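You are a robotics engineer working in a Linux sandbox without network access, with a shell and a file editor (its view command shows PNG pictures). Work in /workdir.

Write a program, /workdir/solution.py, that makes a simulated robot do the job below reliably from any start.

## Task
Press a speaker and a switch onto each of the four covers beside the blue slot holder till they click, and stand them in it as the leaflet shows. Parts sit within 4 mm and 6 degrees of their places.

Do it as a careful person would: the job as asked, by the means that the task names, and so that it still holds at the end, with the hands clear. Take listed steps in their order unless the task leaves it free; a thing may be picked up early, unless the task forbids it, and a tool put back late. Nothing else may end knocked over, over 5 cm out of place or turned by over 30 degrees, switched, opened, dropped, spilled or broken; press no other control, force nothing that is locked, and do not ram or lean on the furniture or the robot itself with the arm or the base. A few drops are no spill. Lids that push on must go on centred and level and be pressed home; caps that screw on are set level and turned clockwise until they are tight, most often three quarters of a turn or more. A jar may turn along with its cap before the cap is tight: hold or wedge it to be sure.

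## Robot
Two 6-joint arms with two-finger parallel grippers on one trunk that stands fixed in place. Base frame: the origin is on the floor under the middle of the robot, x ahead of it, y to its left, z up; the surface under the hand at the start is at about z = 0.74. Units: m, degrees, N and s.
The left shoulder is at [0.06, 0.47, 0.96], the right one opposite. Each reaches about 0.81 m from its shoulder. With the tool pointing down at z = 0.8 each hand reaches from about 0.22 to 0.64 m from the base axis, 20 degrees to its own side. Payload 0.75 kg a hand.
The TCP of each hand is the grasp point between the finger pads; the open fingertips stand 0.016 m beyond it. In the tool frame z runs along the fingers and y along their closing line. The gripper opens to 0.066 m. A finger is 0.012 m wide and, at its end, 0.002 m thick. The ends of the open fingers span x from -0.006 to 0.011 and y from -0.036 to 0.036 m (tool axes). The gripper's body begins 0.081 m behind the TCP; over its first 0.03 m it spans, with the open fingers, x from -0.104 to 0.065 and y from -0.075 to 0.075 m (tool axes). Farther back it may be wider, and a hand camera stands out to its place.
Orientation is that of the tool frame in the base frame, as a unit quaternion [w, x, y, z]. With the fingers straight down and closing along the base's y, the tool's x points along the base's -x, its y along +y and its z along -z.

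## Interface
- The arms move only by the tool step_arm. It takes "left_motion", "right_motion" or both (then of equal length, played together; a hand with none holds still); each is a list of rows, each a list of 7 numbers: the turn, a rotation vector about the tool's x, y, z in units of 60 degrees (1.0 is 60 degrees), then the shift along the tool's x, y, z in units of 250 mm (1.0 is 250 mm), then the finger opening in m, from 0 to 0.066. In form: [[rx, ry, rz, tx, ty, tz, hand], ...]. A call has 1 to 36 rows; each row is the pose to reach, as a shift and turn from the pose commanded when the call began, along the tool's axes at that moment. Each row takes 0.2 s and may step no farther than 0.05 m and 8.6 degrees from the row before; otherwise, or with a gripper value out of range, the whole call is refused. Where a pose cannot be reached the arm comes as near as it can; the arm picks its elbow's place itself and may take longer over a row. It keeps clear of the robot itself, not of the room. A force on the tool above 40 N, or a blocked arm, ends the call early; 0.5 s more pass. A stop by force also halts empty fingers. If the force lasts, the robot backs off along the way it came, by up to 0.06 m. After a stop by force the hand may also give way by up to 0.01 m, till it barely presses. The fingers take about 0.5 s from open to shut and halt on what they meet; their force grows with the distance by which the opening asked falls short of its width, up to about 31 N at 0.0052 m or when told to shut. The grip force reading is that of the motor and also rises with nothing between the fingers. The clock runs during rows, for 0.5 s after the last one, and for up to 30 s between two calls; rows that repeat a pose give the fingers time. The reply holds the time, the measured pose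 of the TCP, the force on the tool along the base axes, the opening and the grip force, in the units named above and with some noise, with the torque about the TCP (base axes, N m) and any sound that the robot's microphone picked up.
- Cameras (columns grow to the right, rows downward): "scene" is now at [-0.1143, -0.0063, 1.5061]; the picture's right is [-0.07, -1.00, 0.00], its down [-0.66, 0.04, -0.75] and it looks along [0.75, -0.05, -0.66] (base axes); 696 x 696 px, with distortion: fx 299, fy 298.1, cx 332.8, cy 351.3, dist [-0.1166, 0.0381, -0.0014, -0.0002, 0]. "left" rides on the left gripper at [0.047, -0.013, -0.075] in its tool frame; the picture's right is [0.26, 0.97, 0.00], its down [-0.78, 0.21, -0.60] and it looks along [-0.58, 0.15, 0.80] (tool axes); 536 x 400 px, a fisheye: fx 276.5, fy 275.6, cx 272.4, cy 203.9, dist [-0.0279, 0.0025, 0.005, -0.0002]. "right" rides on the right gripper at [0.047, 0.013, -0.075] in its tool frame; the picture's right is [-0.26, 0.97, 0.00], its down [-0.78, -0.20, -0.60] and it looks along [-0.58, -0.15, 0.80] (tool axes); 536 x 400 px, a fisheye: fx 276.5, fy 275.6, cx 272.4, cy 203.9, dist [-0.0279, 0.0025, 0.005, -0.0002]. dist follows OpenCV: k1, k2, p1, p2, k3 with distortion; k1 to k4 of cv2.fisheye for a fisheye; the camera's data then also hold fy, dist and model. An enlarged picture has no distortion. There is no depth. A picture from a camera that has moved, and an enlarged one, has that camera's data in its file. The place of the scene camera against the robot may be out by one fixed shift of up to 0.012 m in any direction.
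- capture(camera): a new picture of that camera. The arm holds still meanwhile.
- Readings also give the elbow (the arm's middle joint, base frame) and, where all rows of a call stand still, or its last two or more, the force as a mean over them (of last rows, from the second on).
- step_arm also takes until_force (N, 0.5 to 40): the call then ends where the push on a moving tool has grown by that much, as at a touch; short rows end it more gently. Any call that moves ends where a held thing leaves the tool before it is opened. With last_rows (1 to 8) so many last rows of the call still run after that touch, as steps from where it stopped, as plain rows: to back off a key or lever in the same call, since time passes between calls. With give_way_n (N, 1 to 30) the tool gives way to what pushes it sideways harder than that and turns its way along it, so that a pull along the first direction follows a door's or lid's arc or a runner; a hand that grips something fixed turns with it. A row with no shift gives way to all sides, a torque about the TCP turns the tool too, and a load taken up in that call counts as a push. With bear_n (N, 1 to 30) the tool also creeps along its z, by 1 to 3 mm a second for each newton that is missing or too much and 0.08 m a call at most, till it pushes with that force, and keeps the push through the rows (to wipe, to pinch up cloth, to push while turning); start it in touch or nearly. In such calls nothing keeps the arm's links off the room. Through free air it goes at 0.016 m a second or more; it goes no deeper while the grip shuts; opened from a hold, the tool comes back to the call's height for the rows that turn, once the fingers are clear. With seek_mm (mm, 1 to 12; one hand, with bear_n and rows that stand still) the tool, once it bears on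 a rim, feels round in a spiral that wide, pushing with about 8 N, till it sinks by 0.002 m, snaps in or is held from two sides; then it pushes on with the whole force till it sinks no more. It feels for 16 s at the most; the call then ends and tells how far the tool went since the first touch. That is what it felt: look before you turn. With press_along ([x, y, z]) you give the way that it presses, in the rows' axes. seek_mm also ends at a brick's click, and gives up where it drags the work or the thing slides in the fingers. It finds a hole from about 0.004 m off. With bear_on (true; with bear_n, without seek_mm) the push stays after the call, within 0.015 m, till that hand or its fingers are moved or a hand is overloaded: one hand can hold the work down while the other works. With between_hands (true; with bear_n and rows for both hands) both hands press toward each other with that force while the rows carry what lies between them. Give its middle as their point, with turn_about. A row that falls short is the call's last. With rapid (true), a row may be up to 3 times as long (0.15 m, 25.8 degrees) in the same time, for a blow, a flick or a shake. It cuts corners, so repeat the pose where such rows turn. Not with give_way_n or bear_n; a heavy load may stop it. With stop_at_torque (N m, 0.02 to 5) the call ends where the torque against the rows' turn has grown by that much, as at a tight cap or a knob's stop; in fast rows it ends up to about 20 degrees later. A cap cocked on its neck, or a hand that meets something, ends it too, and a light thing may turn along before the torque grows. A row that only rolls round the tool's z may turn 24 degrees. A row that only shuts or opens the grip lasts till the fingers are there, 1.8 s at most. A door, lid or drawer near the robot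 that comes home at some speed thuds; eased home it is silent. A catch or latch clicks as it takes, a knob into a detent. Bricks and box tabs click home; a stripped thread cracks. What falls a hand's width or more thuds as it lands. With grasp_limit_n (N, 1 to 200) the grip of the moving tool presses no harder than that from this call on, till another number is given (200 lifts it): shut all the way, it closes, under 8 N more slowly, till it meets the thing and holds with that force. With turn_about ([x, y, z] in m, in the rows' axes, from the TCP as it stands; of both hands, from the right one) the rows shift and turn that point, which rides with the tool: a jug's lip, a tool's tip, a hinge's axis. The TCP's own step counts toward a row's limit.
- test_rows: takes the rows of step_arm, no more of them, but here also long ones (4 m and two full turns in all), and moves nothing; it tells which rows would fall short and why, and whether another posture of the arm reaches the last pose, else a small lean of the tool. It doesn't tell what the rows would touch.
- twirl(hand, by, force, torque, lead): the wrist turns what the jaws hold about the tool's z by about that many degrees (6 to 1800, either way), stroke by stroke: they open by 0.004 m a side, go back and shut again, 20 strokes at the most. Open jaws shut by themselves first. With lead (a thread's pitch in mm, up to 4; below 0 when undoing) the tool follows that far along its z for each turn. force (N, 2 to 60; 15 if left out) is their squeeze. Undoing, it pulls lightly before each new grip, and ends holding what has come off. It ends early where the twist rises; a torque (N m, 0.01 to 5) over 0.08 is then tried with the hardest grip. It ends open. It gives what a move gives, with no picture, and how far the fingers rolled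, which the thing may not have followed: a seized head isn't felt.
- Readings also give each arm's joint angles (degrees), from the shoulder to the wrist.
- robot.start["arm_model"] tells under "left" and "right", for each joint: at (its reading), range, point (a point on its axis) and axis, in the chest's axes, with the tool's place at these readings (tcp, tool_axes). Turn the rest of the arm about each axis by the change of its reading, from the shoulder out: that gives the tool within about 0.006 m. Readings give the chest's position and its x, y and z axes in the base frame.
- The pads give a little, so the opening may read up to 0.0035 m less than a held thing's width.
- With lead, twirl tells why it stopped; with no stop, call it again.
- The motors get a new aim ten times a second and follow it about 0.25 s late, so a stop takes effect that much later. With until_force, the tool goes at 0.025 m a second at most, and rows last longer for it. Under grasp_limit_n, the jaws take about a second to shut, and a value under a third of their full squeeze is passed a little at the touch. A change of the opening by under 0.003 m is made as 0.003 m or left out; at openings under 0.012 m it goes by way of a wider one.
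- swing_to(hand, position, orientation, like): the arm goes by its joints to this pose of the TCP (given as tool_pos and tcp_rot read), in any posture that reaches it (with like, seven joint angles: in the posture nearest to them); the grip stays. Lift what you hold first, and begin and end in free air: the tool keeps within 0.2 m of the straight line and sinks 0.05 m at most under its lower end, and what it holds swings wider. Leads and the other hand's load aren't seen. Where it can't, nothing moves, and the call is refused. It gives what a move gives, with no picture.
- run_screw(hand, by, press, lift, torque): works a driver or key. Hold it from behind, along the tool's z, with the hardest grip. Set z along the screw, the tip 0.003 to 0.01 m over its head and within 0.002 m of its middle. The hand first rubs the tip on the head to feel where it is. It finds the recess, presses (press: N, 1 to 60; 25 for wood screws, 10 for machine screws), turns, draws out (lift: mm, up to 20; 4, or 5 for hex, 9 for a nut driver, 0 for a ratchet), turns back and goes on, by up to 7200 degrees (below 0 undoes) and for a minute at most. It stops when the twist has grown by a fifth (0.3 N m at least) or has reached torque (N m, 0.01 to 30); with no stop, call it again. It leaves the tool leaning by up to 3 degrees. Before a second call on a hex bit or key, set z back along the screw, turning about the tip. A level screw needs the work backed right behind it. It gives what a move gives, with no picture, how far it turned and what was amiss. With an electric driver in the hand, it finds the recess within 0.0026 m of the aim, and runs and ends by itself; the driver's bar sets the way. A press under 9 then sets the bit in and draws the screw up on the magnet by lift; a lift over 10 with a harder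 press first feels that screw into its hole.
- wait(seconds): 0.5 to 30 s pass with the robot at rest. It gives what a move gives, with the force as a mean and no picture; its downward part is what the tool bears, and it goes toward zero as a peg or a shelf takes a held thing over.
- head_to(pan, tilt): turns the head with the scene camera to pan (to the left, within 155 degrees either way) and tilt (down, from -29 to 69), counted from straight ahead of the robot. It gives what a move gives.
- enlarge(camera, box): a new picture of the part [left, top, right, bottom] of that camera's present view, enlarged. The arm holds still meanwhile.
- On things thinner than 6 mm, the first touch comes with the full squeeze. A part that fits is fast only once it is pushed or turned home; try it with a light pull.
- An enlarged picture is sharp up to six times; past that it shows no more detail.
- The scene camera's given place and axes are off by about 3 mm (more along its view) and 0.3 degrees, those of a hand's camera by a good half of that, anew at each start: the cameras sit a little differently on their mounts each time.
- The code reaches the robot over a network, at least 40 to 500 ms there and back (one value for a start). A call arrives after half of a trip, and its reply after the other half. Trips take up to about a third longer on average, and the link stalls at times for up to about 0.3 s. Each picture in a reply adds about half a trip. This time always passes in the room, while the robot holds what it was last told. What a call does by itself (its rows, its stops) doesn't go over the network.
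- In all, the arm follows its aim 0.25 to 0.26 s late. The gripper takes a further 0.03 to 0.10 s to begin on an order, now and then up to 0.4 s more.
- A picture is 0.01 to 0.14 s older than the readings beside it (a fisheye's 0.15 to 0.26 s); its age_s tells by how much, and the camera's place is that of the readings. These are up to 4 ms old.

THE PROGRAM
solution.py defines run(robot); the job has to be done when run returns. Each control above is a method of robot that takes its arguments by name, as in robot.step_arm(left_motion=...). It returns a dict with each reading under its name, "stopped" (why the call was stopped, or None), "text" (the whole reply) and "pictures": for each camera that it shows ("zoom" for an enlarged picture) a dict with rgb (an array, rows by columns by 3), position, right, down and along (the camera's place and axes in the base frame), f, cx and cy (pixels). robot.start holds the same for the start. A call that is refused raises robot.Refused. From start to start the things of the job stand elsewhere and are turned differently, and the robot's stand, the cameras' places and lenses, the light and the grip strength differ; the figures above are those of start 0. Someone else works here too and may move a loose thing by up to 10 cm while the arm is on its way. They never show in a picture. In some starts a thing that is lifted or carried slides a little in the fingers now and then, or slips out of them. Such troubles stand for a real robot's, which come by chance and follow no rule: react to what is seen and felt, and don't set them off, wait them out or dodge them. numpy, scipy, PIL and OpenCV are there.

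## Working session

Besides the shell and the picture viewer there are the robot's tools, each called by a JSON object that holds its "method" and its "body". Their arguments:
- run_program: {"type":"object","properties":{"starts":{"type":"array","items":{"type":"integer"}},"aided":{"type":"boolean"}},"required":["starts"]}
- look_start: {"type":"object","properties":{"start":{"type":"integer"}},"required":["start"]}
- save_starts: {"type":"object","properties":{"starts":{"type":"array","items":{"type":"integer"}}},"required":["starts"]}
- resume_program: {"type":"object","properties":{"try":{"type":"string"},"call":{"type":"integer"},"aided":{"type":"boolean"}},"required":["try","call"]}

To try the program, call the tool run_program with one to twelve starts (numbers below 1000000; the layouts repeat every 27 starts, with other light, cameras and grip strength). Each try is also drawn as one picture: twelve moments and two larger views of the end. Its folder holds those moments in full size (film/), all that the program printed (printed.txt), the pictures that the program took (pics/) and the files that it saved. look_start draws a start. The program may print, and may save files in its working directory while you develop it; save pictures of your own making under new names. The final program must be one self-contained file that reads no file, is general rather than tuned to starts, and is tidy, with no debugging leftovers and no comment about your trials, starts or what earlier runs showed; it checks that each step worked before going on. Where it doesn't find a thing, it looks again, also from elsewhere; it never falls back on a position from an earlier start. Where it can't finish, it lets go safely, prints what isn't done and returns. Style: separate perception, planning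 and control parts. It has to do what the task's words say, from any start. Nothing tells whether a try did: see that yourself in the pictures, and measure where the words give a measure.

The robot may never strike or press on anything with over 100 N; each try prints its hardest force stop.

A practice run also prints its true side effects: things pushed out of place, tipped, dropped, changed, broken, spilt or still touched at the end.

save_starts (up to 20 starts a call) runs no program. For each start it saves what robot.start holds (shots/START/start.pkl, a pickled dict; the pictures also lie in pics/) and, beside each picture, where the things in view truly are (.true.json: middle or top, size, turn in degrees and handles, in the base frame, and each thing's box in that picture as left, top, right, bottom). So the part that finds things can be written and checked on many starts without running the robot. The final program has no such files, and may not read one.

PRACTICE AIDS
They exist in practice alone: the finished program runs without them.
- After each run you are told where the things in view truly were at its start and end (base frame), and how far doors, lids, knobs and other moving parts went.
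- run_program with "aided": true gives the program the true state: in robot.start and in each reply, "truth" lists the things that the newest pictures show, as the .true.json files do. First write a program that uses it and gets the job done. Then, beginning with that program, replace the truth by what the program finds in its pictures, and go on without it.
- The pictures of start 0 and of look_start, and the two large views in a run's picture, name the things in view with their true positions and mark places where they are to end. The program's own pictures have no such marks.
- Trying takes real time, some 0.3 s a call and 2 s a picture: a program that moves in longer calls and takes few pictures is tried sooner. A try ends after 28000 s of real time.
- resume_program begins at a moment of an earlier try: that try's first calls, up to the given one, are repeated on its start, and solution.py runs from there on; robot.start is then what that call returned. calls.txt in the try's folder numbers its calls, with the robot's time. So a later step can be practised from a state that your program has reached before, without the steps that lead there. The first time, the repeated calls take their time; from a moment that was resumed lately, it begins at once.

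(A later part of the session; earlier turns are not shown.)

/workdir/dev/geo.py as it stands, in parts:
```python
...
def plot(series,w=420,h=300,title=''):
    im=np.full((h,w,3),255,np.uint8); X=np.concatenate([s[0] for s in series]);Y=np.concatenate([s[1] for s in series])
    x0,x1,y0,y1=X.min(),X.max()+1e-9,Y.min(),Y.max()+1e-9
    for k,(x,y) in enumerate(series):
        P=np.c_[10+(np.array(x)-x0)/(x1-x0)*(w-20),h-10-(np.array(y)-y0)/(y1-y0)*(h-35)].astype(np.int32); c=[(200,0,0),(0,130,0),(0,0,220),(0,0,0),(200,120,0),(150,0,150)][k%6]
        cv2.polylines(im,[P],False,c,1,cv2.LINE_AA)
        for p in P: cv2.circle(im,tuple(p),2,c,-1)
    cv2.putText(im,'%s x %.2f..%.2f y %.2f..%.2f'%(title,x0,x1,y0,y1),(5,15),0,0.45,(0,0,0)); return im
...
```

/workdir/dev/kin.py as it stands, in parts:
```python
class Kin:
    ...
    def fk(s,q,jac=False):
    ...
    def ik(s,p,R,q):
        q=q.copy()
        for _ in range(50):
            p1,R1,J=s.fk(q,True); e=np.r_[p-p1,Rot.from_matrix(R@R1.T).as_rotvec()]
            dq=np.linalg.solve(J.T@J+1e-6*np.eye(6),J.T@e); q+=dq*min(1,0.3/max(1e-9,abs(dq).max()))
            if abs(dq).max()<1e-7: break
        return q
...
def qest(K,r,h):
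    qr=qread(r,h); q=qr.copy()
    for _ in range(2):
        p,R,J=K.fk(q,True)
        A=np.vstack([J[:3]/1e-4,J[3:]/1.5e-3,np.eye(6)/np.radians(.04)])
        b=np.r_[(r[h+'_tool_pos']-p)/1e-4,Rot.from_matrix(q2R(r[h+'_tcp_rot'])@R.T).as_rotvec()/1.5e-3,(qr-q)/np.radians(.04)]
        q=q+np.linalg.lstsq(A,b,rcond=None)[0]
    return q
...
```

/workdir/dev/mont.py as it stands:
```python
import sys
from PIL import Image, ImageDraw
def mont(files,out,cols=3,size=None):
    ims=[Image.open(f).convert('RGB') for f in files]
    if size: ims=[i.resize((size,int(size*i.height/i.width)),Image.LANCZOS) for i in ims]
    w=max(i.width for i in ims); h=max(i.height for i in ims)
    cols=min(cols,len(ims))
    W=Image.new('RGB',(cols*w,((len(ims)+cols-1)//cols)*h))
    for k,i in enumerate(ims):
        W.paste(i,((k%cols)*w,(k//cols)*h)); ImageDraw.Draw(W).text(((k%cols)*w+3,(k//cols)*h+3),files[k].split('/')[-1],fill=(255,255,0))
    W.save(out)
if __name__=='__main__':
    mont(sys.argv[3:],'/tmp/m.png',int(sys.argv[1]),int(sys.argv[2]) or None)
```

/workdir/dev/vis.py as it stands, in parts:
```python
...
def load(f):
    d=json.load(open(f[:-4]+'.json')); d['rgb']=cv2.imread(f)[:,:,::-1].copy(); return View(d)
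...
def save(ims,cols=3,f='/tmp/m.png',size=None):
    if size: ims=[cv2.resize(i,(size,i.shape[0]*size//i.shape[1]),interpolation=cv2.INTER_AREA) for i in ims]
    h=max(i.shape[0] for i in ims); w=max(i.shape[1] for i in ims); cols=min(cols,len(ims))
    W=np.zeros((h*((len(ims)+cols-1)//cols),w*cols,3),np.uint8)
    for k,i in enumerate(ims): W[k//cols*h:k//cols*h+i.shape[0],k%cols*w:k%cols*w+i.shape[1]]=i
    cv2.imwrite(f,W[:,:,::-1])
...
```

View /tmp/a.png

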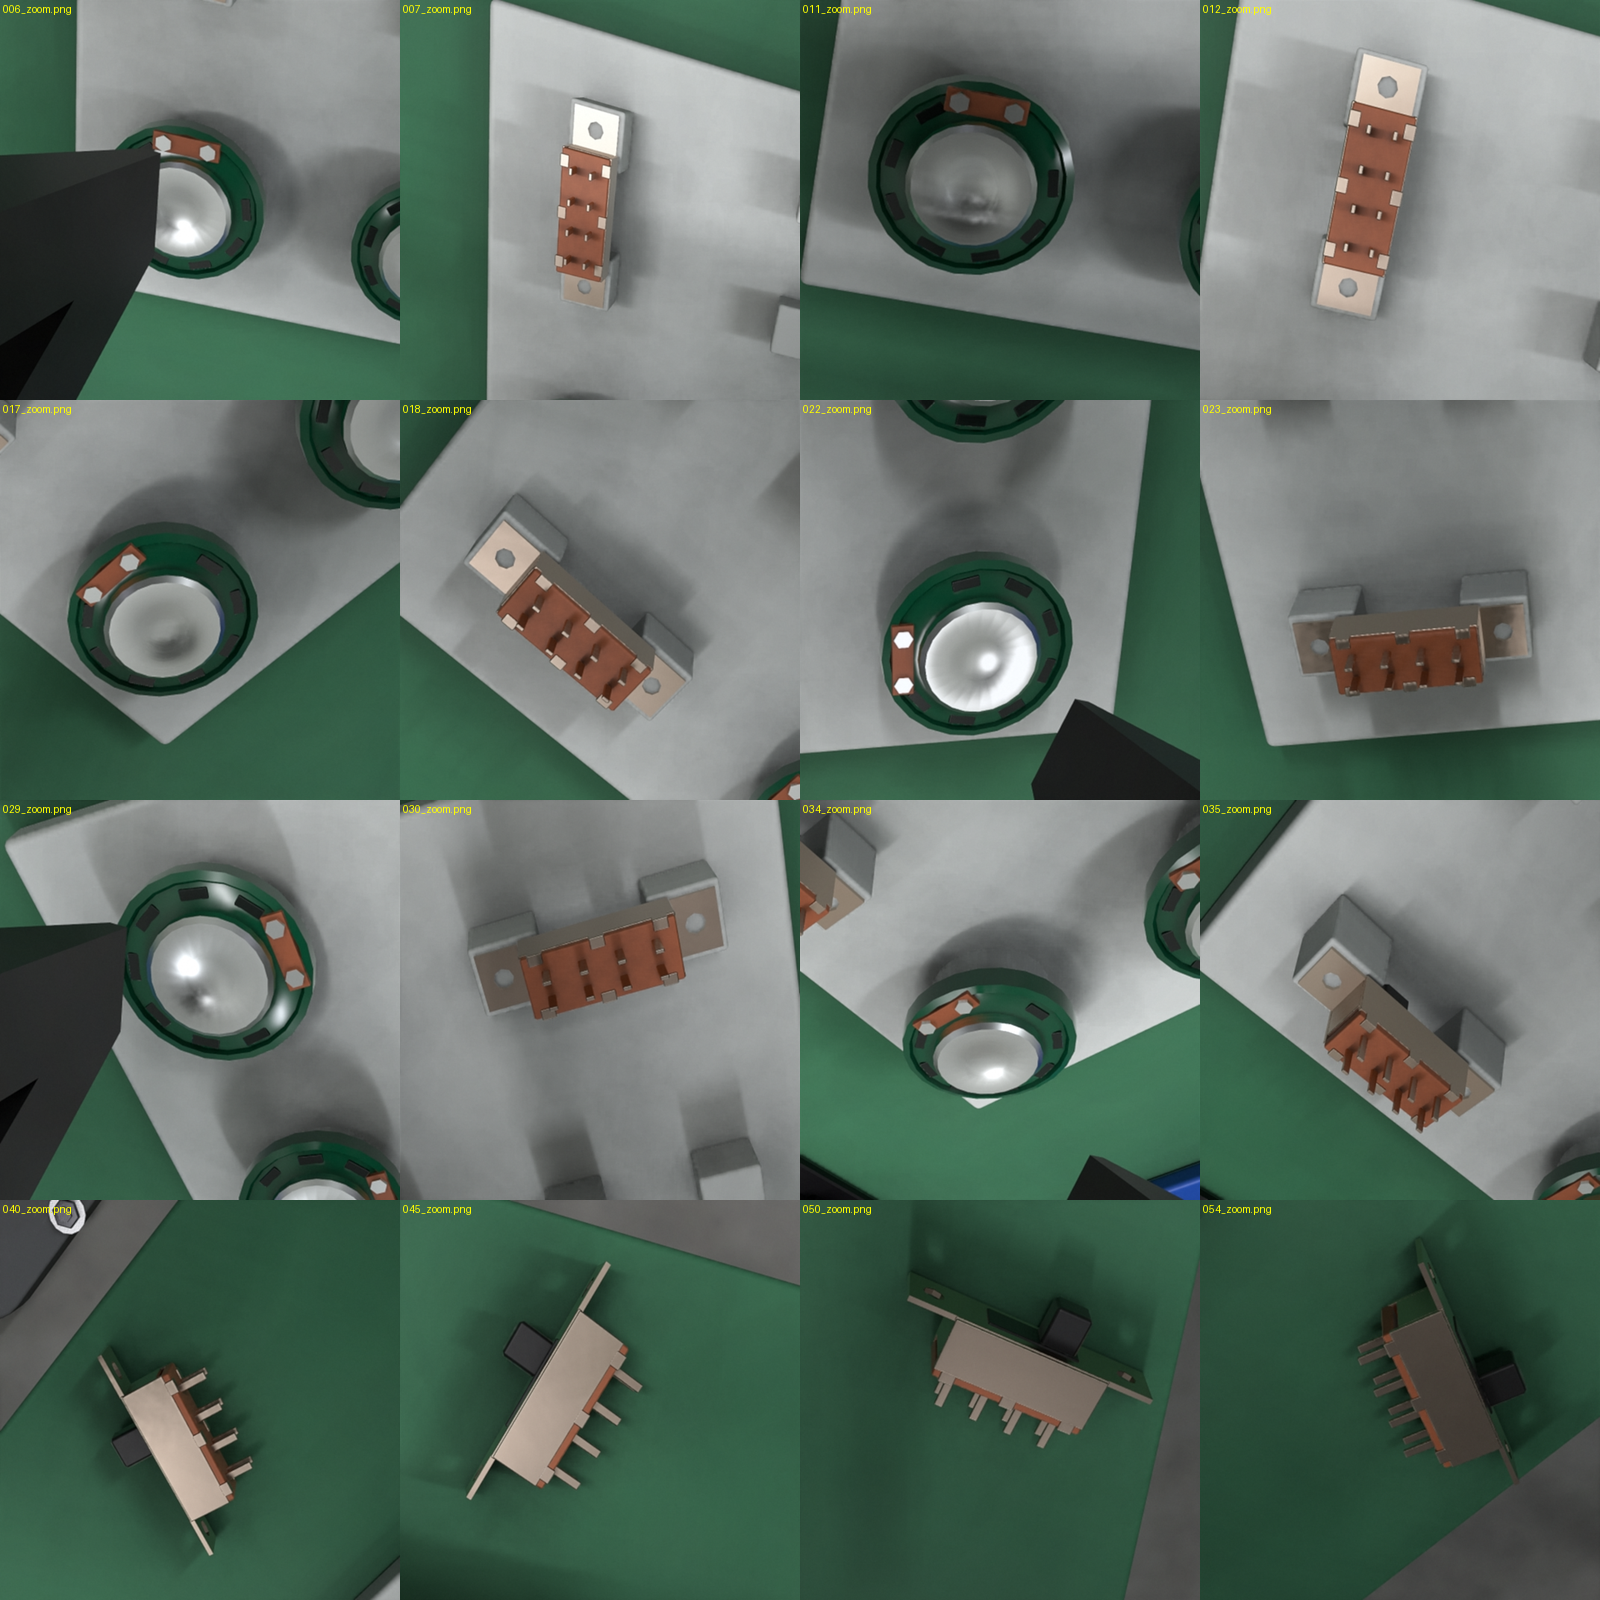

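View /tmp/b.png

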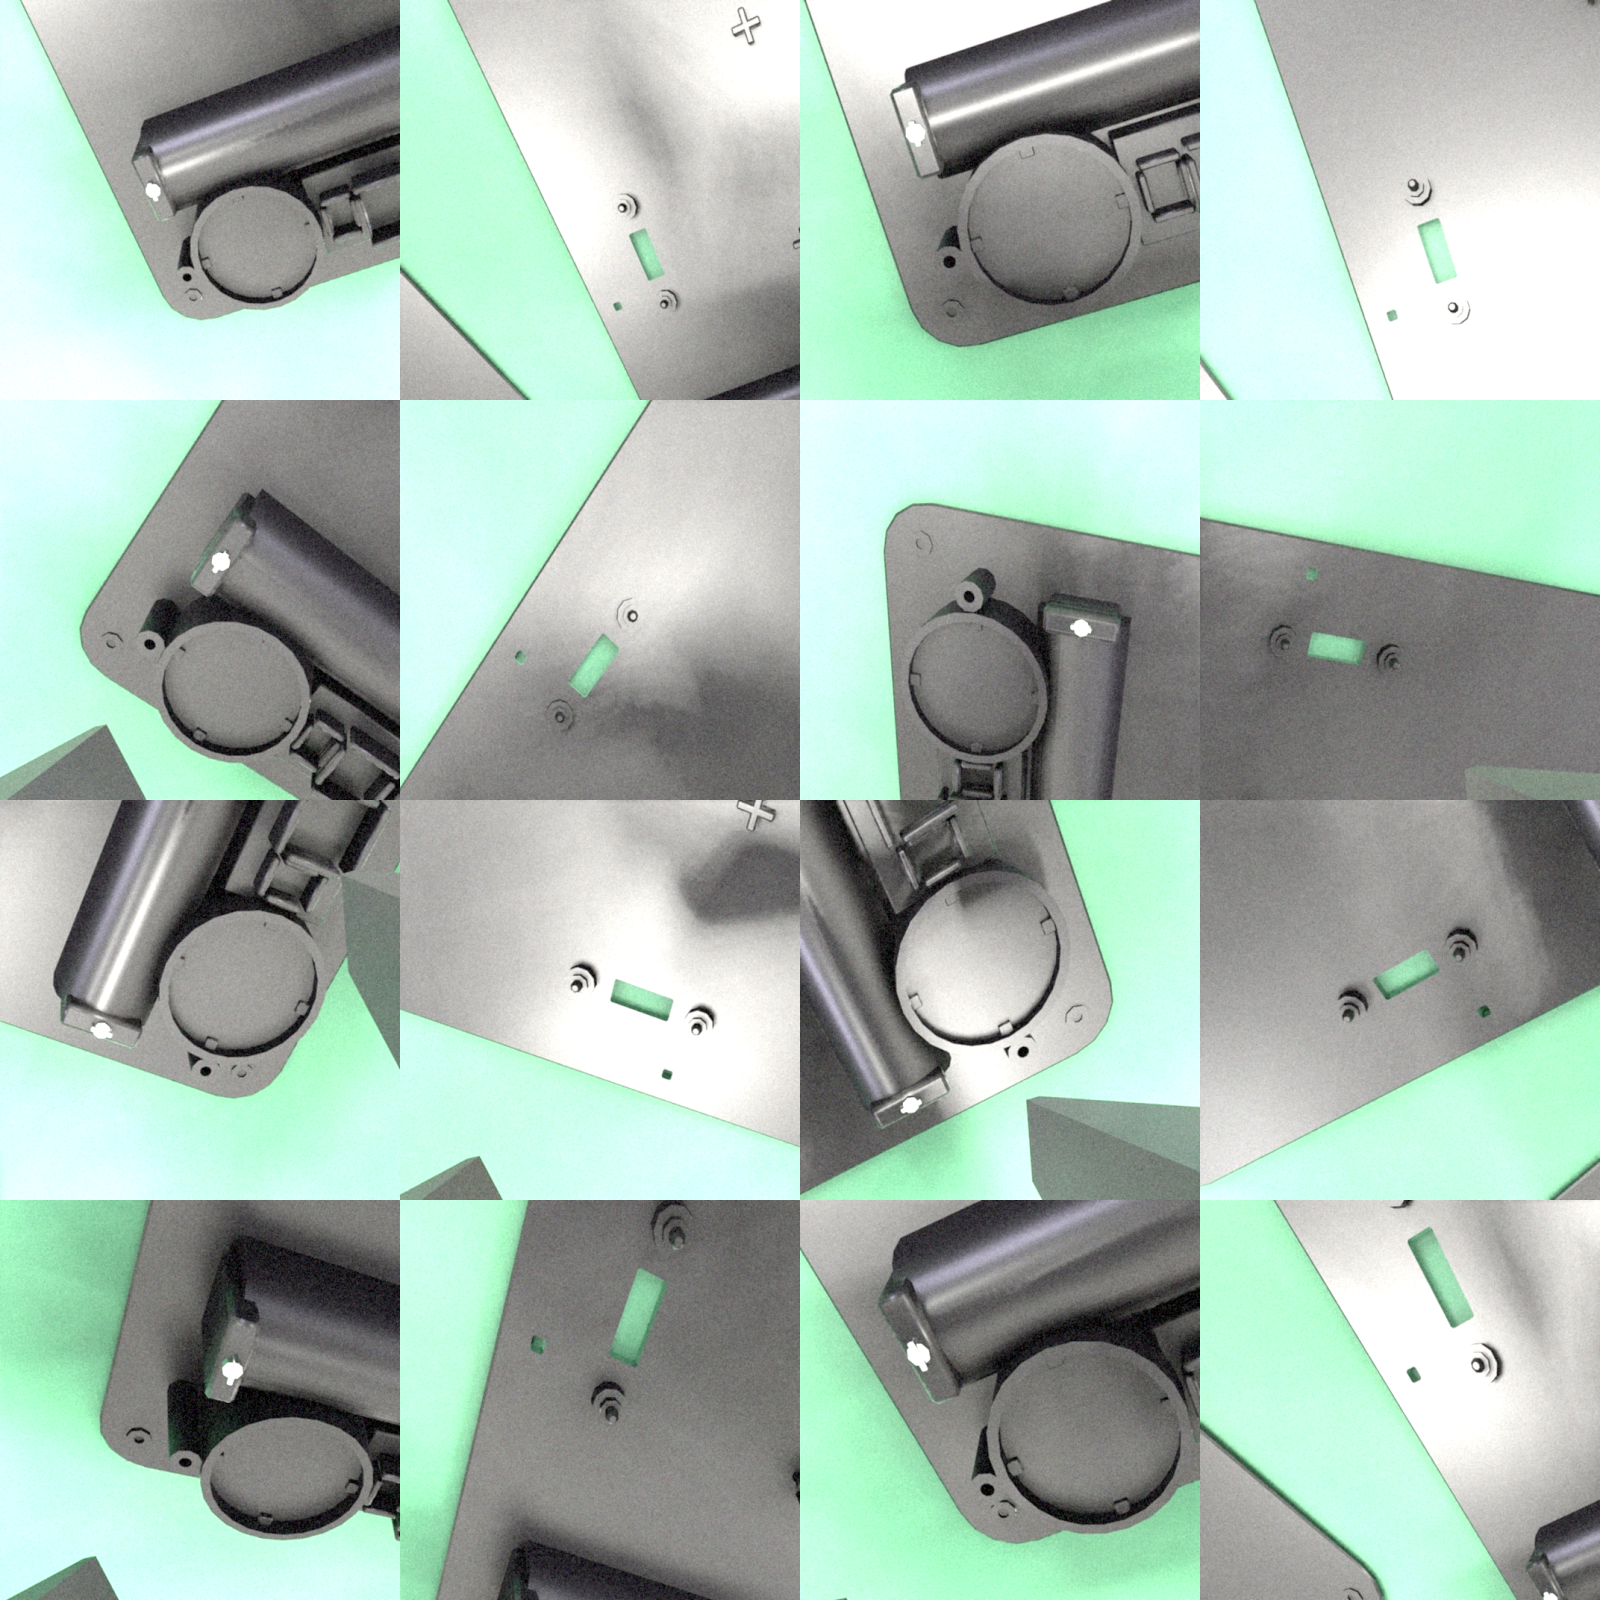

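```bash
cd /workdir; cat dev/e5.py
```

```text
def run(robot):
    s=robot.start; H=('left','right'); job=startno()//27
    K={h:Kin(s['arm_model'][h]) for h in H}
    cmd={h:(np.array(s[h+'_tool_pos']),DOWN.copy()) for h in H}
    log=[]
    def play(P):
        kw={}
        for h in P:
            p0,R0=cmd[h]
            kw[h+'_motion']=[[float(x) for x in list(Rot.from_matrix(R0.T@R).as_rotvec(degrees=True)/60)+list(R0.T@(p-p0)/.25)+[0.066]] for p,R in P[h]]
            cmd[h]=P[h][-1]
        r=robot.step_arm(rapid=True,**kw); r['cmd']=dict(cmd); r['path']=P; log.append(r); return r
    def go(T,hold=1):
        D={h:(T[h][0]-cmd[h][0],Rot.from_matrix(cmd[h][1].T@T[h][1]).as_rotvec()) for h in T}
        n=int(max(1,*[np.ceil(np.linalg.norm(d)/0.06) for d,_ in D.values()],*[np.ceil(np.linalg.norm(r)/0.3) for _,r in D.values()]))
        return play({h:[(cmd[h][0]+D[h][0]*k/n,cmd[h][1]@Rot.from_rotvec(D[h][1]*k/n).as_matrix()) for k in list(range(1,n+1))+[n]*hold] for h in T})
    def cap(h):
        r=robot.capture(camera=h); log[-1].setdefault('pics',{})[h]=r['pictures'][h]
    T0={'left':(np.array([0.36,0.22,0.86]),DOWN),'right':(np.array([0.42,-0.10,0.82]),tilt(0,-15))}
    if job<2:
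        r=go(T0,2); q0={h:K[h].ik(*T0[h],qread(r,h)) for h in H}
        J=lambda dqs:play({h:[K[h].fk(q0[h]+np.radians(d))[:2] for d in dqs] for h in H})
    if job==0:
        amp=np.array([0.8,2.0,1.2,1,1,1])*[1,-1,1,1,1,1]
        J([-amp,-amp,-amp])
        for i,t in enumerate(np.r_[np.linspace(-1,1,33)[1:],np.linspace(1,-1,33)[1:]]):
            J([amp*t,amp*t])
            if i%2: cap('right')
    if job==1:
        S=np.array([0.17,1.15,0.38,0.2,0.22,0.15]); z=np.zeros(6)
        J([S*a*(-1)**i for i,a in enumerate(np.repeat([2,1.8,1.6,1.4,1.2,1.1,1,.9],1)) for _ in(0,1)]+[z])
        for n in (1,2):
          for a in (0,0.15,0.3,0.5,0.8,1.2):
            for sg in (1,1,-1,-1):
                c=np.array(log[-1].get('c',z))
                J([sg*(S+a)]*n+[z]); log[-1]['pulse']=(n,a,sg)
    if job>=2:
        rng=np.random.default_rng(job)
        go({'left':(np.array([0.30,0.30,0.98]),DOWN)})
        for p,y,t in [([.38,-.08,.86],0,0),([.38,-.24,.86],0,0),([.30,-.26,.84],60,-10),([.52,-.24,.88],0,10),([.55,-.10,.88],30,25),([.36,-.02,.84],90,10),([.36,-.06,.84],40,-20),([.45,-.25,.84],-60,0),([.42,-.22,.84],120,0),([.33,-.15,.92],0,30),([.40,-.12,.82],-30,0),([.58,-.22,.84],20,15),([.40,-.10,.95],45,0),([.40,-.25,.82],45,-25)]:
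            go({'right':(np.array(p),tilt(y,t))},2); cap('right')
        go({'right':(np.array([0.30,-0.35,0.98]),DOWN)})
        for p,y,t in [([.36,.02,.86],-60,0),([.36,.05,.84],-90,15),([.45,.10,.86],-90,15),([.33,.0,.84],-20,0),([.38,.0,.84],-60,25),([.50,.05,.88],-45,30),([.35,.15,.95],-60,20),([.30,.02,.82],-45,0),([.40,.05,.90],0,45),([.30,.10,.90],-50,40)]:
            go({'left':(np.array(p),tilt(y,t))},2); cap('left')
    pickle.dump((s['arm_model'],log),open('log.pkl','wb'))
```

```bash
cd /workdir; cat > /tmp/a.py <<'E'
exec(open('dev/geo.py').read())
am,log=pickle.load(open('runs/007_start0/log.pkl','rb'))
ims=[]
for h in('left','right'):
    K=Kin(am[h]); C=[];Q=[];E=[]
    for r in log[1:]:
        q=qest(K,r,h); c=K.ik(*r['cmd'][h],q); C.append(c);Q.append(q)
    C=np.degrees(C);Q=np.degrees(Q)
    for j in range(6): ims.append(plot([(C[:,j],C[:,j]-Q[:,j])],title=h[0]+' c-q vs c J%d'%(j+1),w=400,h=300))
    print(np.round(C[0],1))
save(ims,3)
print(am['left'])
E
python3 /tmp/a.py
```

```text
[ 39.   18.8 106.6  -1.   54.4  38.7]
[41.1 52.2 56.8  9.1 82.3 38.7]
{'at': [51.31, 14.05, 0.0, 83.74, 0.01, 82.92, 51.18], 'range': [[-175.0, 175.0], [-104.0, 70.0], [0.0, 0.0], [2.0, 178.0], [-175.0, 175.0], [-105.0, 126.0], [-175.0, 175.0]], 'point': [[0.06, 0.47, -0.048], [0.06, 0.47, 0.0], [0.06, 0.47, 0.0], [0.1416, 0.3681, 0.2766], [0.2655, 0.2134, 0.2495], [0.3275, 0.1361, 0.2359], [0.3266, 0.1371, 0.1312]], 'axis': [[0.0, 0.0, -1.0], [0.7805, 0.6252, 0.0], [0.0, 0.0, 0.0], [0.7805, 0.6252, 0.0], [-0.6194, 0.7733, 0.1355], [0.7805, 0.6252, -0.0002], [0.0078, -0.0095, 0.9999]], 'slides': [False, False, False, False, False, False, False], 'tcp': [0.326, 0.138, 0.0362], 'tool_axes': [[-1.0, 0.0014, 0.0071], [0.0015, 1.0, 0.0095], [-0.0071, 0.0095, -0.9999]]}
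```

View /tmp/m.png

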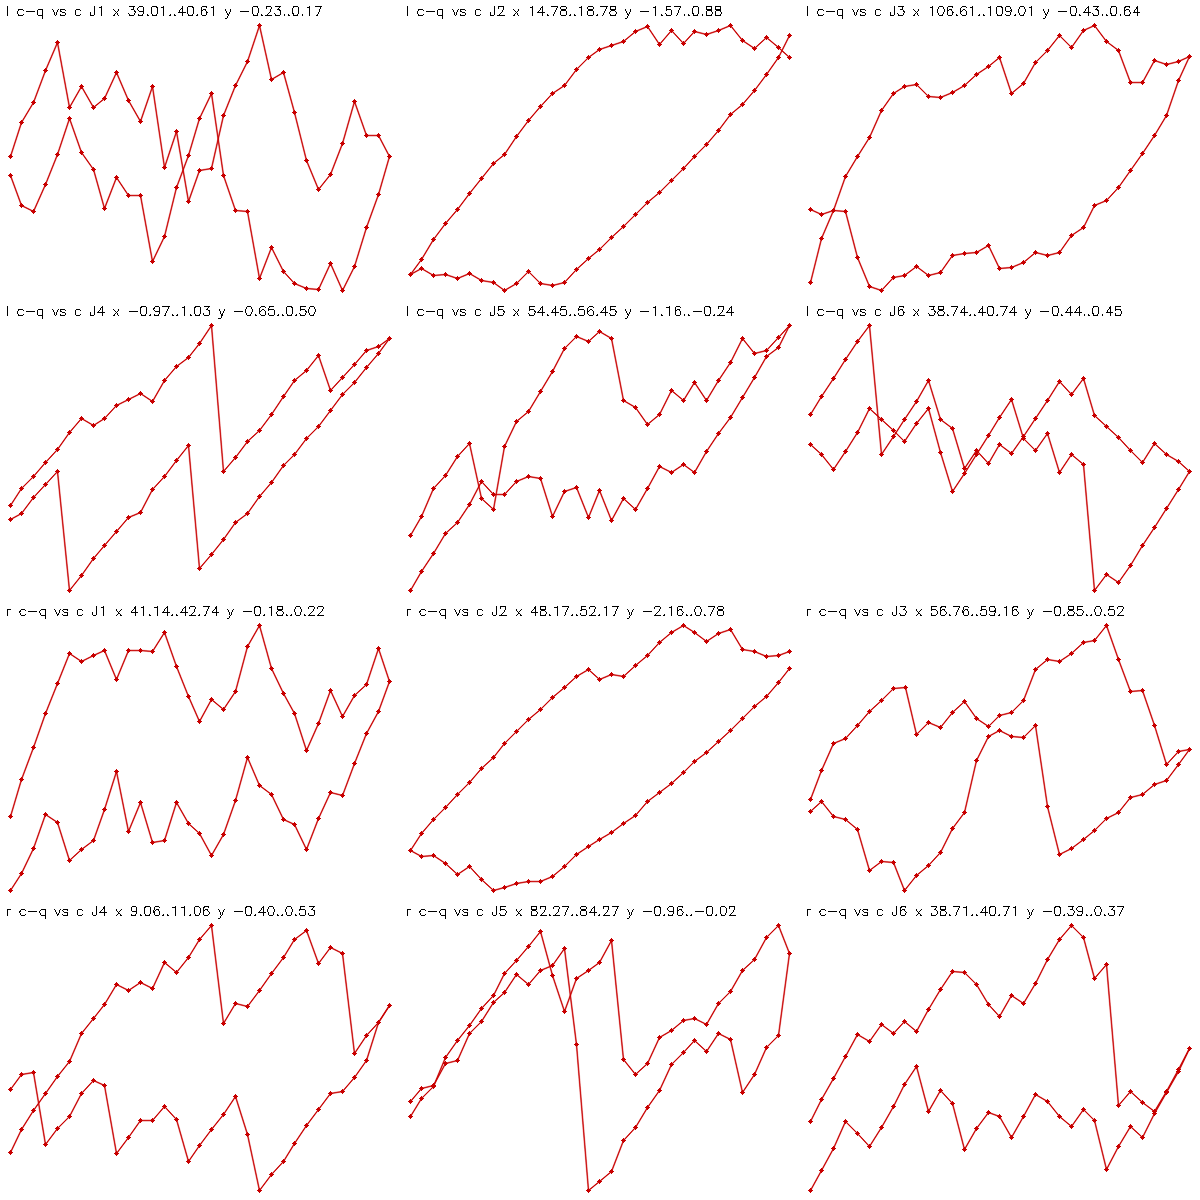

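```bash
cd /workdir; cat > /tmp/a.py <<'E'
exec(open('dev/geo.py').read())
am,log=pickle.load(open('runs/007_start0/log.pkl','rb'))
h='left'
K=Kin(am[h]); q0=None
for r in log[1:]:
    q=qest(K,r,h); c=K.ik(*r['cmd'][h],q)
    if q0 is None: q0=q;c0=c
    p,R,J=K.fk(q,True); a=J[3:,1]; rad=np.cross(a,[0,0,1]); B=np.array([rad,a,[0,0,1]])
    print('%5.2f'%np.degrees(c-c0)[3],np.degrees(q-q0),B@(p-r['cmd'][h][0])*1e3,B@Rot.from_matrix(R@r['cmd'][h][1].T).as_rotvec(degrees=True),r[h+'_ft_force'],r[h+'_moment'])
E
python3 /tmp/a.py
```

```text
 0.00 [0. 0. 0. 0. 0. 0.] [-4.56 -0.98  3.67] [-0.23  0.59  0.  ] [-4.7, 3.3, 1.2] [0.05, 0.15, 0.04]
 0.06 [ 0.    0.08 -0.1  -0.01 -0.    0.  ] [-3.57 -0.44  3.01] [-0.17  0.56 -0.05] [-4.7, 4.5, 0.4] [-0.01, 0.09, 0.02]
 0.13 [ 0.02  0.11 -0.14 -0.   -0.04  0.  ] [-2.77 -0.08  2.41] [-0.13  0.5  -0.11] [-3.6, 2.0, 0.1] [0.01, 0.09, 0.04]
 0.19 [ 0.02  0.14 -0.21  0.   -0.02  0.  ] [-1.99  0.41  1.98] [-0.08  0.47 -0.17] [-1.9, 3.9, -0.1] [-0.06, -0.02, 0.03]
 0.25 [ 0.03  0.14 -0.21  0.01 -0.02  0.01] [-1.46  0.86  1.45] [-0.03  0.45 -0.22] [-1.6, 1.9, 0.0] [-0.04, -0.03, 0.04]
 0.31 [ 0.18  0.1  -0.21 -0.01 -0.    0.01] [-0.99  0.42  1.16] [ 0.03  0.42 -0.42] [-0.2, 0.2, -0.4] [-0.12, -0.08, 0.02]
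 0.38 [ 0.2   0.13 -0.25 -0.01  0.25  0.51] [-1.22  0.81  0.58] [0.08 0.65 0.01] [-1.1, 0.1, 0.1] [-0.08, -0.14, -0.06]
 0.44 [ 0.28  0.13 -0.24  0.09  0.35  0.51] [-1.11  0.5   0.04] [ 0.06  0.74 -0.06] [2.5, -1.5, 0.3] [0.14, 0.1, -0.03]
 0.50 [ 0.31  0.12 -0.19  0.12  0.19  0.52] [-0.39  0.68 -0.63] [ 0.08  0.61 -0.12] [3.4, -2.8, -0.3] [0.17, 0.07, -0.05]
 0.56 [ 0.33  0.11 -0.13  0.12  0.17  0.52] [-0.24  1.1  -1.37] [ 0.13  0.63 -0.18] [3.9, -2.9, 0.7] [0.07, 0.07, -0.03]
 0.63 [ 0.42  0.09 -0.    0.16  0.2   0.51] [-0.64  0.89 -2.33] [ 0.15  0.75 -0.3 ] [4.8, -3.1, 0.4] [0.13, 0.12, -0.04]
 0.69 [0.5  0.08 0.07 0.2  0.19 0.71] [-0.6   0.74 -3.08] [ 0.17  0.8  -0.22] [4.4, -3.6, -0.6] [0.06, -0.02, -0.03]
 0.75 [0.5  0.04 0.13 0.29 0.19 0.8 ] [-0.41  1.   -3.64] [ 0.14  0.8  -0.12] [4.3, -3.4, -0.9] [0.0, -0.11, -0.09]
 0.81 [0.67 0.03 0.18 0.27 0.17 1.  ] [-0.15  0.44 -4.28] [ 0.21  0.8  -0.16] [6.3, -3.5, -0.6] [-0.02, -0.05, -0.06]
 0.88 [0.66 0.01 0.21 0.27 0.19 1.  ] [ 0.09  0.98 -4.83] [ 0.27  0.83 -0.2 ] [4.9, -3.0, -2.6] [-0.04, -0.14, -0.06]
 0.94 [ 0.82 -0.01  0.25  0.29  0.27  1.1 ] [ 0.06  0.39 -5.38] [ 0.3   0.92 -0.28] [5.4, -4.3, -2.1] [-0.08, -0.16, -0.04]
 1.00 [ 0.82 -0.03  0.29  0.29  0.3   1.1 ] [ 0.24  0.88 -5.94] [ 0.35  0.95 -0.33] [4.8, -4.3, -1.4] [-0.07, -0.11, -0.02]
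 1.06 [ 0.87 -0.07  0.51  0.27  0.38  1.19] [-0.94  1.14 -7.1 ] [ 0.41  1.2  -0.35] [6.1, -5.0, -3.0] [-0.06, -0.1, -0.03]
 1.13 [ 0.84 -0.09  0.54  0.98  0.66  1.2 ] [-1.61 -0.18 -7.64] [-0.11  1.48  0.04] [4.0, -3.4, -2.9] [-0.11, -0.16, -0.03]
 1.19 [ 0.85 -0.09  0.53  0.98  0.75  1.2 ] [-1.34  0.29 -8.06] [-0.06  1.54 -0.01] [2.8, -2.4, -2.4] [-0.08, -0.15, -0.04]
 1.25 [ 0.86 -0.19  0.56  0.97  0.87  1.2 ] [-1.26  0.72 -8.  ] [-0.01  1.57 -0.08] [6.0, -4.4, -3.2] [-0.1, -0.11, -0.03]
 1.31 [ 0.86 -0.33  0.57  0.98  0.9   1.2 ] [-0.73  1.24 -7.67] [ 0.03  1.47 -0.12] [6.1, -4.1, -2.9] [-0.12, -0.14, -0.06]
 1.37 [ 0.99 -0.57  0.7   0.98  0.88  1.31] [-0.55  0.89 -7.13] [ 0.09  1.32 -0.19] [5.4, -4.3, -2.0] [-0.09, -0.14, -0.01]
 1.44 [ 1.03 -0.58  0.7   0.96  0.97  1.32] [-0.4   1.18 -7.55] [ 0.15  1.4  -0.28] [5.8, -4.1, -3.6] [-0.09, -0.13, -0.06]
 1.50 [ 1.14 -0.65  0.75  0.95  0.97  1.5 ] [-0.12  1.   -7.84] [ 0.21  1.37 -0.26] [7.1, -4.5, -2.6] [-0.1, -0.17, 0.0]
 1.56 [ 1.26 -0.84  0.9   0.97  1.1   1.6 ] [-0.66  0.64 -7.66] [ 0.24  1.43 -0.31] [5.6, -5.1, -3.1] [-0.04, -0.09, -0.06]
 1.63 [ 1.35 -0.99  1.01  0.97  1.09  1.7 ] [-0.6   0.54 -7.64] [ 0.3   1.38 -0.36] [5.7, -4.1, -2.3] [-0.07, -0.09, -0.05]
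 1.69 [ 1.38 -1.18  1.21  1.19  1.09  1.81] [-1.1   0.25 -7.74] [ 0.17  1.38 -0.2 ] [6.1, -3.5, -2.2] [-0.03, -0.09, -0.06]
 1.75 [ 1.38 -1.26  1.29  1.19  1.07  1.91] [-0.87  0.72 -8.04] [ 0.22  1.34 -0.15] [6.1, -4.1, -2.8] [-0.01, -0.14, -0.1]
 1.81 [ 1.37 -1.42  1.28  1.2   1.18  1.91] [-0.41  1.3  -7.41] [ 0.27  1.27 -0.19] [5.1, -3.2, -2.9] [-0.1, -0.16, -0.03]
 1.87 [ 1.47 -1.54  1.36  1.2   1.24  2.01] [-0.46  1.15 -7.52] [ 0.32  1.28 -0.23] [6.0, -4.8, -2.3] [0.01, -0.11, -0.02]
 1.94 [ 1.52 -1.73  1.43  1.24  1.25  2.1 ] [-0.12  1.19 -7.03] [ 0.34  1.16 -0.22] [7.1, -4.8, -3.1] [-0.06, -0.11, -0.04]
 2.00 [ 1.6  -1.79  1.48  1.27  1.27  2.19] [ 0.08  1.1  -7.32] [ 0.37  1.16 -0.24] [5.9, -4.7, -3.3] [-0.08, -0.15, -0.04]
 1.94 [ 1.61 -1.8   1.5   1.27  1.29  2.19] [-0.6   0.53 -6.83] [ 0.31  1.2  -0.19] [4.1, -3.8, -2.9] [-0.07, -0.12, -0.01]
 1.88 [ 1.61 -1.87  1.57  1.27  1.26  2.19] [-1.3   0.02 -6.17] [ 0.26  1.18 -0.15] [3.4, -2.9, -3.0] [0.01, -0.02, -0.01]
 1.81 [ 1.61 -1.88  1.58  1.27  1.27  2.19] [-1.85 -0.56 -5.57] [ 0.21  1.19 -0.1 ] [1.6, -2.2, -1.7] [-0.03, -0.07, 0.0]
 1.75 [ 1.6  -1.9   1.58  1.27  1.27  2.19] [-2.33 -0.95 -4.97] [ 0.16  1.2  -0.05] [2.9, -2.5, -1.6] [0.08, 0.02, -0.01]
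 1.69 [ 1.51 -1.92  1.57  1.27  1.28  2.19] [-2.78 -0.89 -4.28] [0.1  1.19 0.1 ] [0.9, -2.0, -2.1] [0.03, 0.0, -0.01]
 1.62 [ 1.5  -1.93  1.56  1.28  1.27  2.19] [-3.18 -1.36 -3.66] [0.05 1.18 0.16] [0.9, -0.5, -1.4] [0.09, 0.06, 0.04]
 1.56 [ 1.45 -1.94  1.54  1.27  1.27  2.1 ] [-3.52 -1.5  -2.96] [0.   1.16 0.16] [-1.1, 1.0, -1.4] [0.09, 0.09, 0.0]
 1.50 [ 1.39 -1.9   1.49  1.28  1.28  2.09] [-3.75 -1.65 -2.5 ] [-0.05  1.17  0.26] [-0.5, 1.7, -0.7] [0.12, 0.06, 0.0]
 1.44 [ 1.32 -1.95  1.5   1.26  1.19  1.61] [-3.95 -1.68 -1.75] [-0.1   1.05 -0.12] [-1.1, -0.5, -0.1] [0.12, 0.16, 0.01]
 1.38 [ 1.23 -1.96  1.46  1.27  1.16  1.51] [-4.   -1.65 -0.92] [-0.16  0.97 -0.08] [-2.8, 1.6, 0.8] [0.08, 0.2, 0.0]
 1.31 [ 1.23 -1.97  1.45  1.27  1.07  1.51] [-4.14 -2.13 -0.32] [-0.21  0.89 -0.02] [-3.3, 2.7, -0.1] [0.06, 0.14, 0.05]
 1.25 [ 1.08 -1.96  1.39  1.29  1.09  1.32] [-4.3  -1.69  0.41] [-0.27  0.86 -0.01] [-3.3, 2.8, 0.3] [0.09, 0.17, 0.02]
 1.19 [ 1.03 -1.92  1.3   1.26  1.1   1.31] [-4.33 -1.79  0.99] [-0.3   0.84  0.07] [-5.2, 3.7, 0.4] [0.08, 0.15, 0.04]
 1.13 [ 0.93 -1.94  1.27  1.27  1.    1.21] [-4.23 -1.65  1.79] [-0.36  0.7   0.12] [-2.6, 2.1, -0.1] [0.09, 0.15, 0.07]
 1.06 [ 0.76 -1.92  1.22  1.28  1.01  1.01] [-4.43 -1.02  2.44] [-0.42  0.69  0.15] [-4.1, 4.1, 0.6] [0.09, 0.17, 0.03]
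 1.00 [ 0.74 -1.87  1.14  1.27  0.85  1.01] [-3.96 -1.43  2.94] [-0.46  0.51  0.2 ] [-5.2, 4.1, 0.9] [0.1, 0.15, 0.02]
 0.94 [ 0.75 -1.79  0.97  0.68  0.88  1.01] [-3.6  -0.25  3.64] [-0.02  0.47 -0.09] [-4.0, 3.5, 1.6] [0.04, 0.08, 0.02]
 0.88 [ 0.75 -1.7   0.93  0.68  0.71  1.01] [-3.37 -0.76  3.75] [-0.07  0.36 -0.04] [-4.0, 3.4, 1.6] [0.11, 0.18, -0.01]
 0.81 [ 0.77 -1.66  0.86  0.69  0.66  1.01] [-3.28 -1.46  4.33] [-0.13  0.29 -0.  ] [-4.1, 3.5, 0.7] [0.08, 0.18, 0.03]
 0.75 [ 0.75 -1.58  0.79  0.68  0.69  1.01] [-3.55 -1.87  4.63] [-0.18  0.34  0.06] [-4.8, 2.9, 0.8] [0.12, 0.15, 0.03]
 0.69 [ 0.61 -1.3   0.79  0.72  0.49  0.82] [-3.8  -1.5   3.25] [-0.26  0.43  0.08] [-6.0, 5.8, 1.1] [0.09, 0.16, 0.04]
 0.62 [ 0.56 -1.3   0.72  0.68  0.42  0.61] [-3.63 -1.56  4.06] [-0.28  0.31 -0.06] [-6.0, 3.5, 1.1] [0.06, 0.14, 0.02]
 0.56 [ 0.48 -1.05  0.61  0.68  0.38  0.59] [-3.67 -1.55  3.37] [-0.33  0.42  0.05] [-4.9, 4.8, 0.8] [0.05, 0.19, 0.08]
 0.50 [ 0.48 -1.04  0.57  0.67  0.36  0.59] [-3.85 -2.04  4.02] [-0.38  0.38  0.11] [-5.0, 4.1, 1.2] [0.06, 0.18, 0.04]
 0.44 [ 0.37 -0.89  0.51  0.67  0.3   0.49] [-3.96 -1.81  3.8 ] [-0.42  0.42  0.16] [-5.2, 4.2, 0.6] [0.1, 0.15, 0.06]
 0.37 [ 0.29 -0.8   0.48  0.68  0.19  0.39] [-4.07 -1.84  3.82] [-0.48  0.39  0.19] [-5.2, 3.2, 1.2] [0.08, 0.15, 0.05]
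 0.31 [ 0.19 -0.72  0.39  0.68  0.21  0.29] [-4.16 -1.68  4.23] [-0.53  0.41  0.24] [-6.4, 4.0, 0.8] [0.04, 0.11, 0.04]
 0.25 [ 0.2  -0.45  0.2   0.1   0.2   0.31] [-3.86 -0.55  3.76] [-0.11  0.49 -0.02] [-5.0, 4.8, 1.6] [0.0, 0.06, 0.05]
 0.19 [ 0.19 -0.26 -0.06  0.1   0.18  0.31] [-2.9  -1.02  4.09] [-0.15  0.42  0.03] [-6.0, 4.4, 0.7] [-0.08, 0.02, 0.04]
 0.13 [ 0.18 -0.23 -0.14  0.09  0.19  0.31] [-2.94 -1.45  4.76] [-0.2   0.39  0.09] [-5.2, 4.6, 0.6] [-0.03, 0.0, 0.05]
 0.06 [ 0.12 -0.02 -0.2   0.1   0.19  0.2 ] [-3.39 -1.59  4.12] [-0.25  0.55  0.08] [-6.0, 4.6, 1.6] [-0.05, 0.04, 0.04]
 0.00 [ 0.03  0.2  -0.3   0.06  0.19  0.1 ] [-3.65 -1.35  3.58] [-0.28  0.68  0.11] [-5.7, 3.9, 1.1] [0.05, 0.11, 0.04]
```

```bash
cd /workdir; cat shots/0/pics/000_scene.true.json | head -c 2500; echo; python3 dev/mont.py 5 320 runs/007_start54/pics/0[0-9][1-9]_[rl]*.png runs/007_start54/pics/0[1-9]0_[rl]*.png
```

```text
{"time_s": 0.0, "things": [{"name": "bare safe cover", "centre": [0.399, -0.056, 0.749], "size": [0.125, 0.15, 0.018], "yaw": -87.0, "tilt": 0, "foot_top_z": [0.74, 0.759], "box": [320, 404, 368, 451]}, {"name": "bare safe cover", "centre": [0.402, -0.232, 0.749], "size": [0.125, 0.15, 0.018], "yaw": -159.0, "tilt": 0, "foot_top_z": [0.74, 0.759], "box": [370, 399, 431, 448]}, {"name": "bare safe cover", "centre": [0.603, -0.055, 0.749], "size": [0.125, 0.15, 0.018], "yaw": -84.0, "tilt": 0, "foot_top_z": [0.74, 0.759], "box": [317, 360, 359, 396]}, {"name": "bare safe cover", "centre": [0.626, -0.212, 0.749], "size": [0.125, 0.15, 0.018], "yaw": -93.0, "tilt": 0, "foot_top_z": [0.74, 0.759], "box": [361, 354, 401, 387]}, {"name": "green safe speaker", "centre": [0.4, 0.172, 0.756], "size": [0.023, 0.023, 0.006], "yaw": -90.0, "tilt": 0, "foot_top_z": [0.753,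 0.759], "box": [262, 425, 270, 432]}, {"name": "silver power switch", "centre": [0.307, 0.181, 0.743], "size": [0.007, 0.027, 0.015], "yaw": -80.0, "tilt": 90, "foot_top_z": [0.74, 0.747], "box": [258, 454, 264, 462]}, {"name": "green safe speaker", "centre": [0.4, 0.136, 0.756], "size": [0.023, 0.023, 0.006], "yaw": -90.0, "tilt": 0, "foot_top_z": [0.753, 0.759], "box": [275, 425, 283, 432]}, {"name": "silver power switch", "centre": [0.302, 0.112, 0.743], "size": [0.007, 0.027, 0.015], "yaw": 73.0, "tilt": 90, "foot_top_z": [0.74, 0.747], "box": [283, 455, 289, 464]}, {"name": "green safe speaker", "centre": [0.4, 0.1, 0.756], "size": [0.023, 0.023, 0.006], "yaw": -90.0, "tilt": 0, "foot_top_z": [0.753, 0.759], "box": [286, 424, 295, 431]}, {"name": "silver power switch", "centre": [0.302, 0.053, 0.743], "size": [0.007, 0.027, 0.015], "yaw": 77.0, "tilt": 90, "foot_top_z": [0.74, 0.747], "box": [304, 453, 309, 462]}, {"name": "green safe speaker", "centre": [0.4, 0.064, 0.756], "size": [0.023, 0.023, 0.006], "yaw": -90.0, "tilt": 0, "foot_top_z": [0.753, 0.759], "box": [299, 423, 306, 430]}, {"name": "silver power switch", "centre": [0.358, 0.064, 0.757], "size": [0.007, 0.027, 0.015], "yaw": -90.0, "tilt": 0, "foot_top_z": [0.75, 0.764]}, {"name": "white parts board", "centre": [0.378, 0.118, 0.747], "size": [0.144, 0.086, 0.014], "yaw": -90.0, "tilt": 0, "foot_top_z": [0.74, 0.754], "box": [259, 422, 309, 451]}, {"name": "grey tray", "centre": [0.415, 0.305, 0.751], "size": [0.175, 0.175, 0.022], "yaw": -90.0, "tilt": 0, "foot_top_z": [0.74, 0.762], "box": [185, 400, 256, 457]}]}
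```

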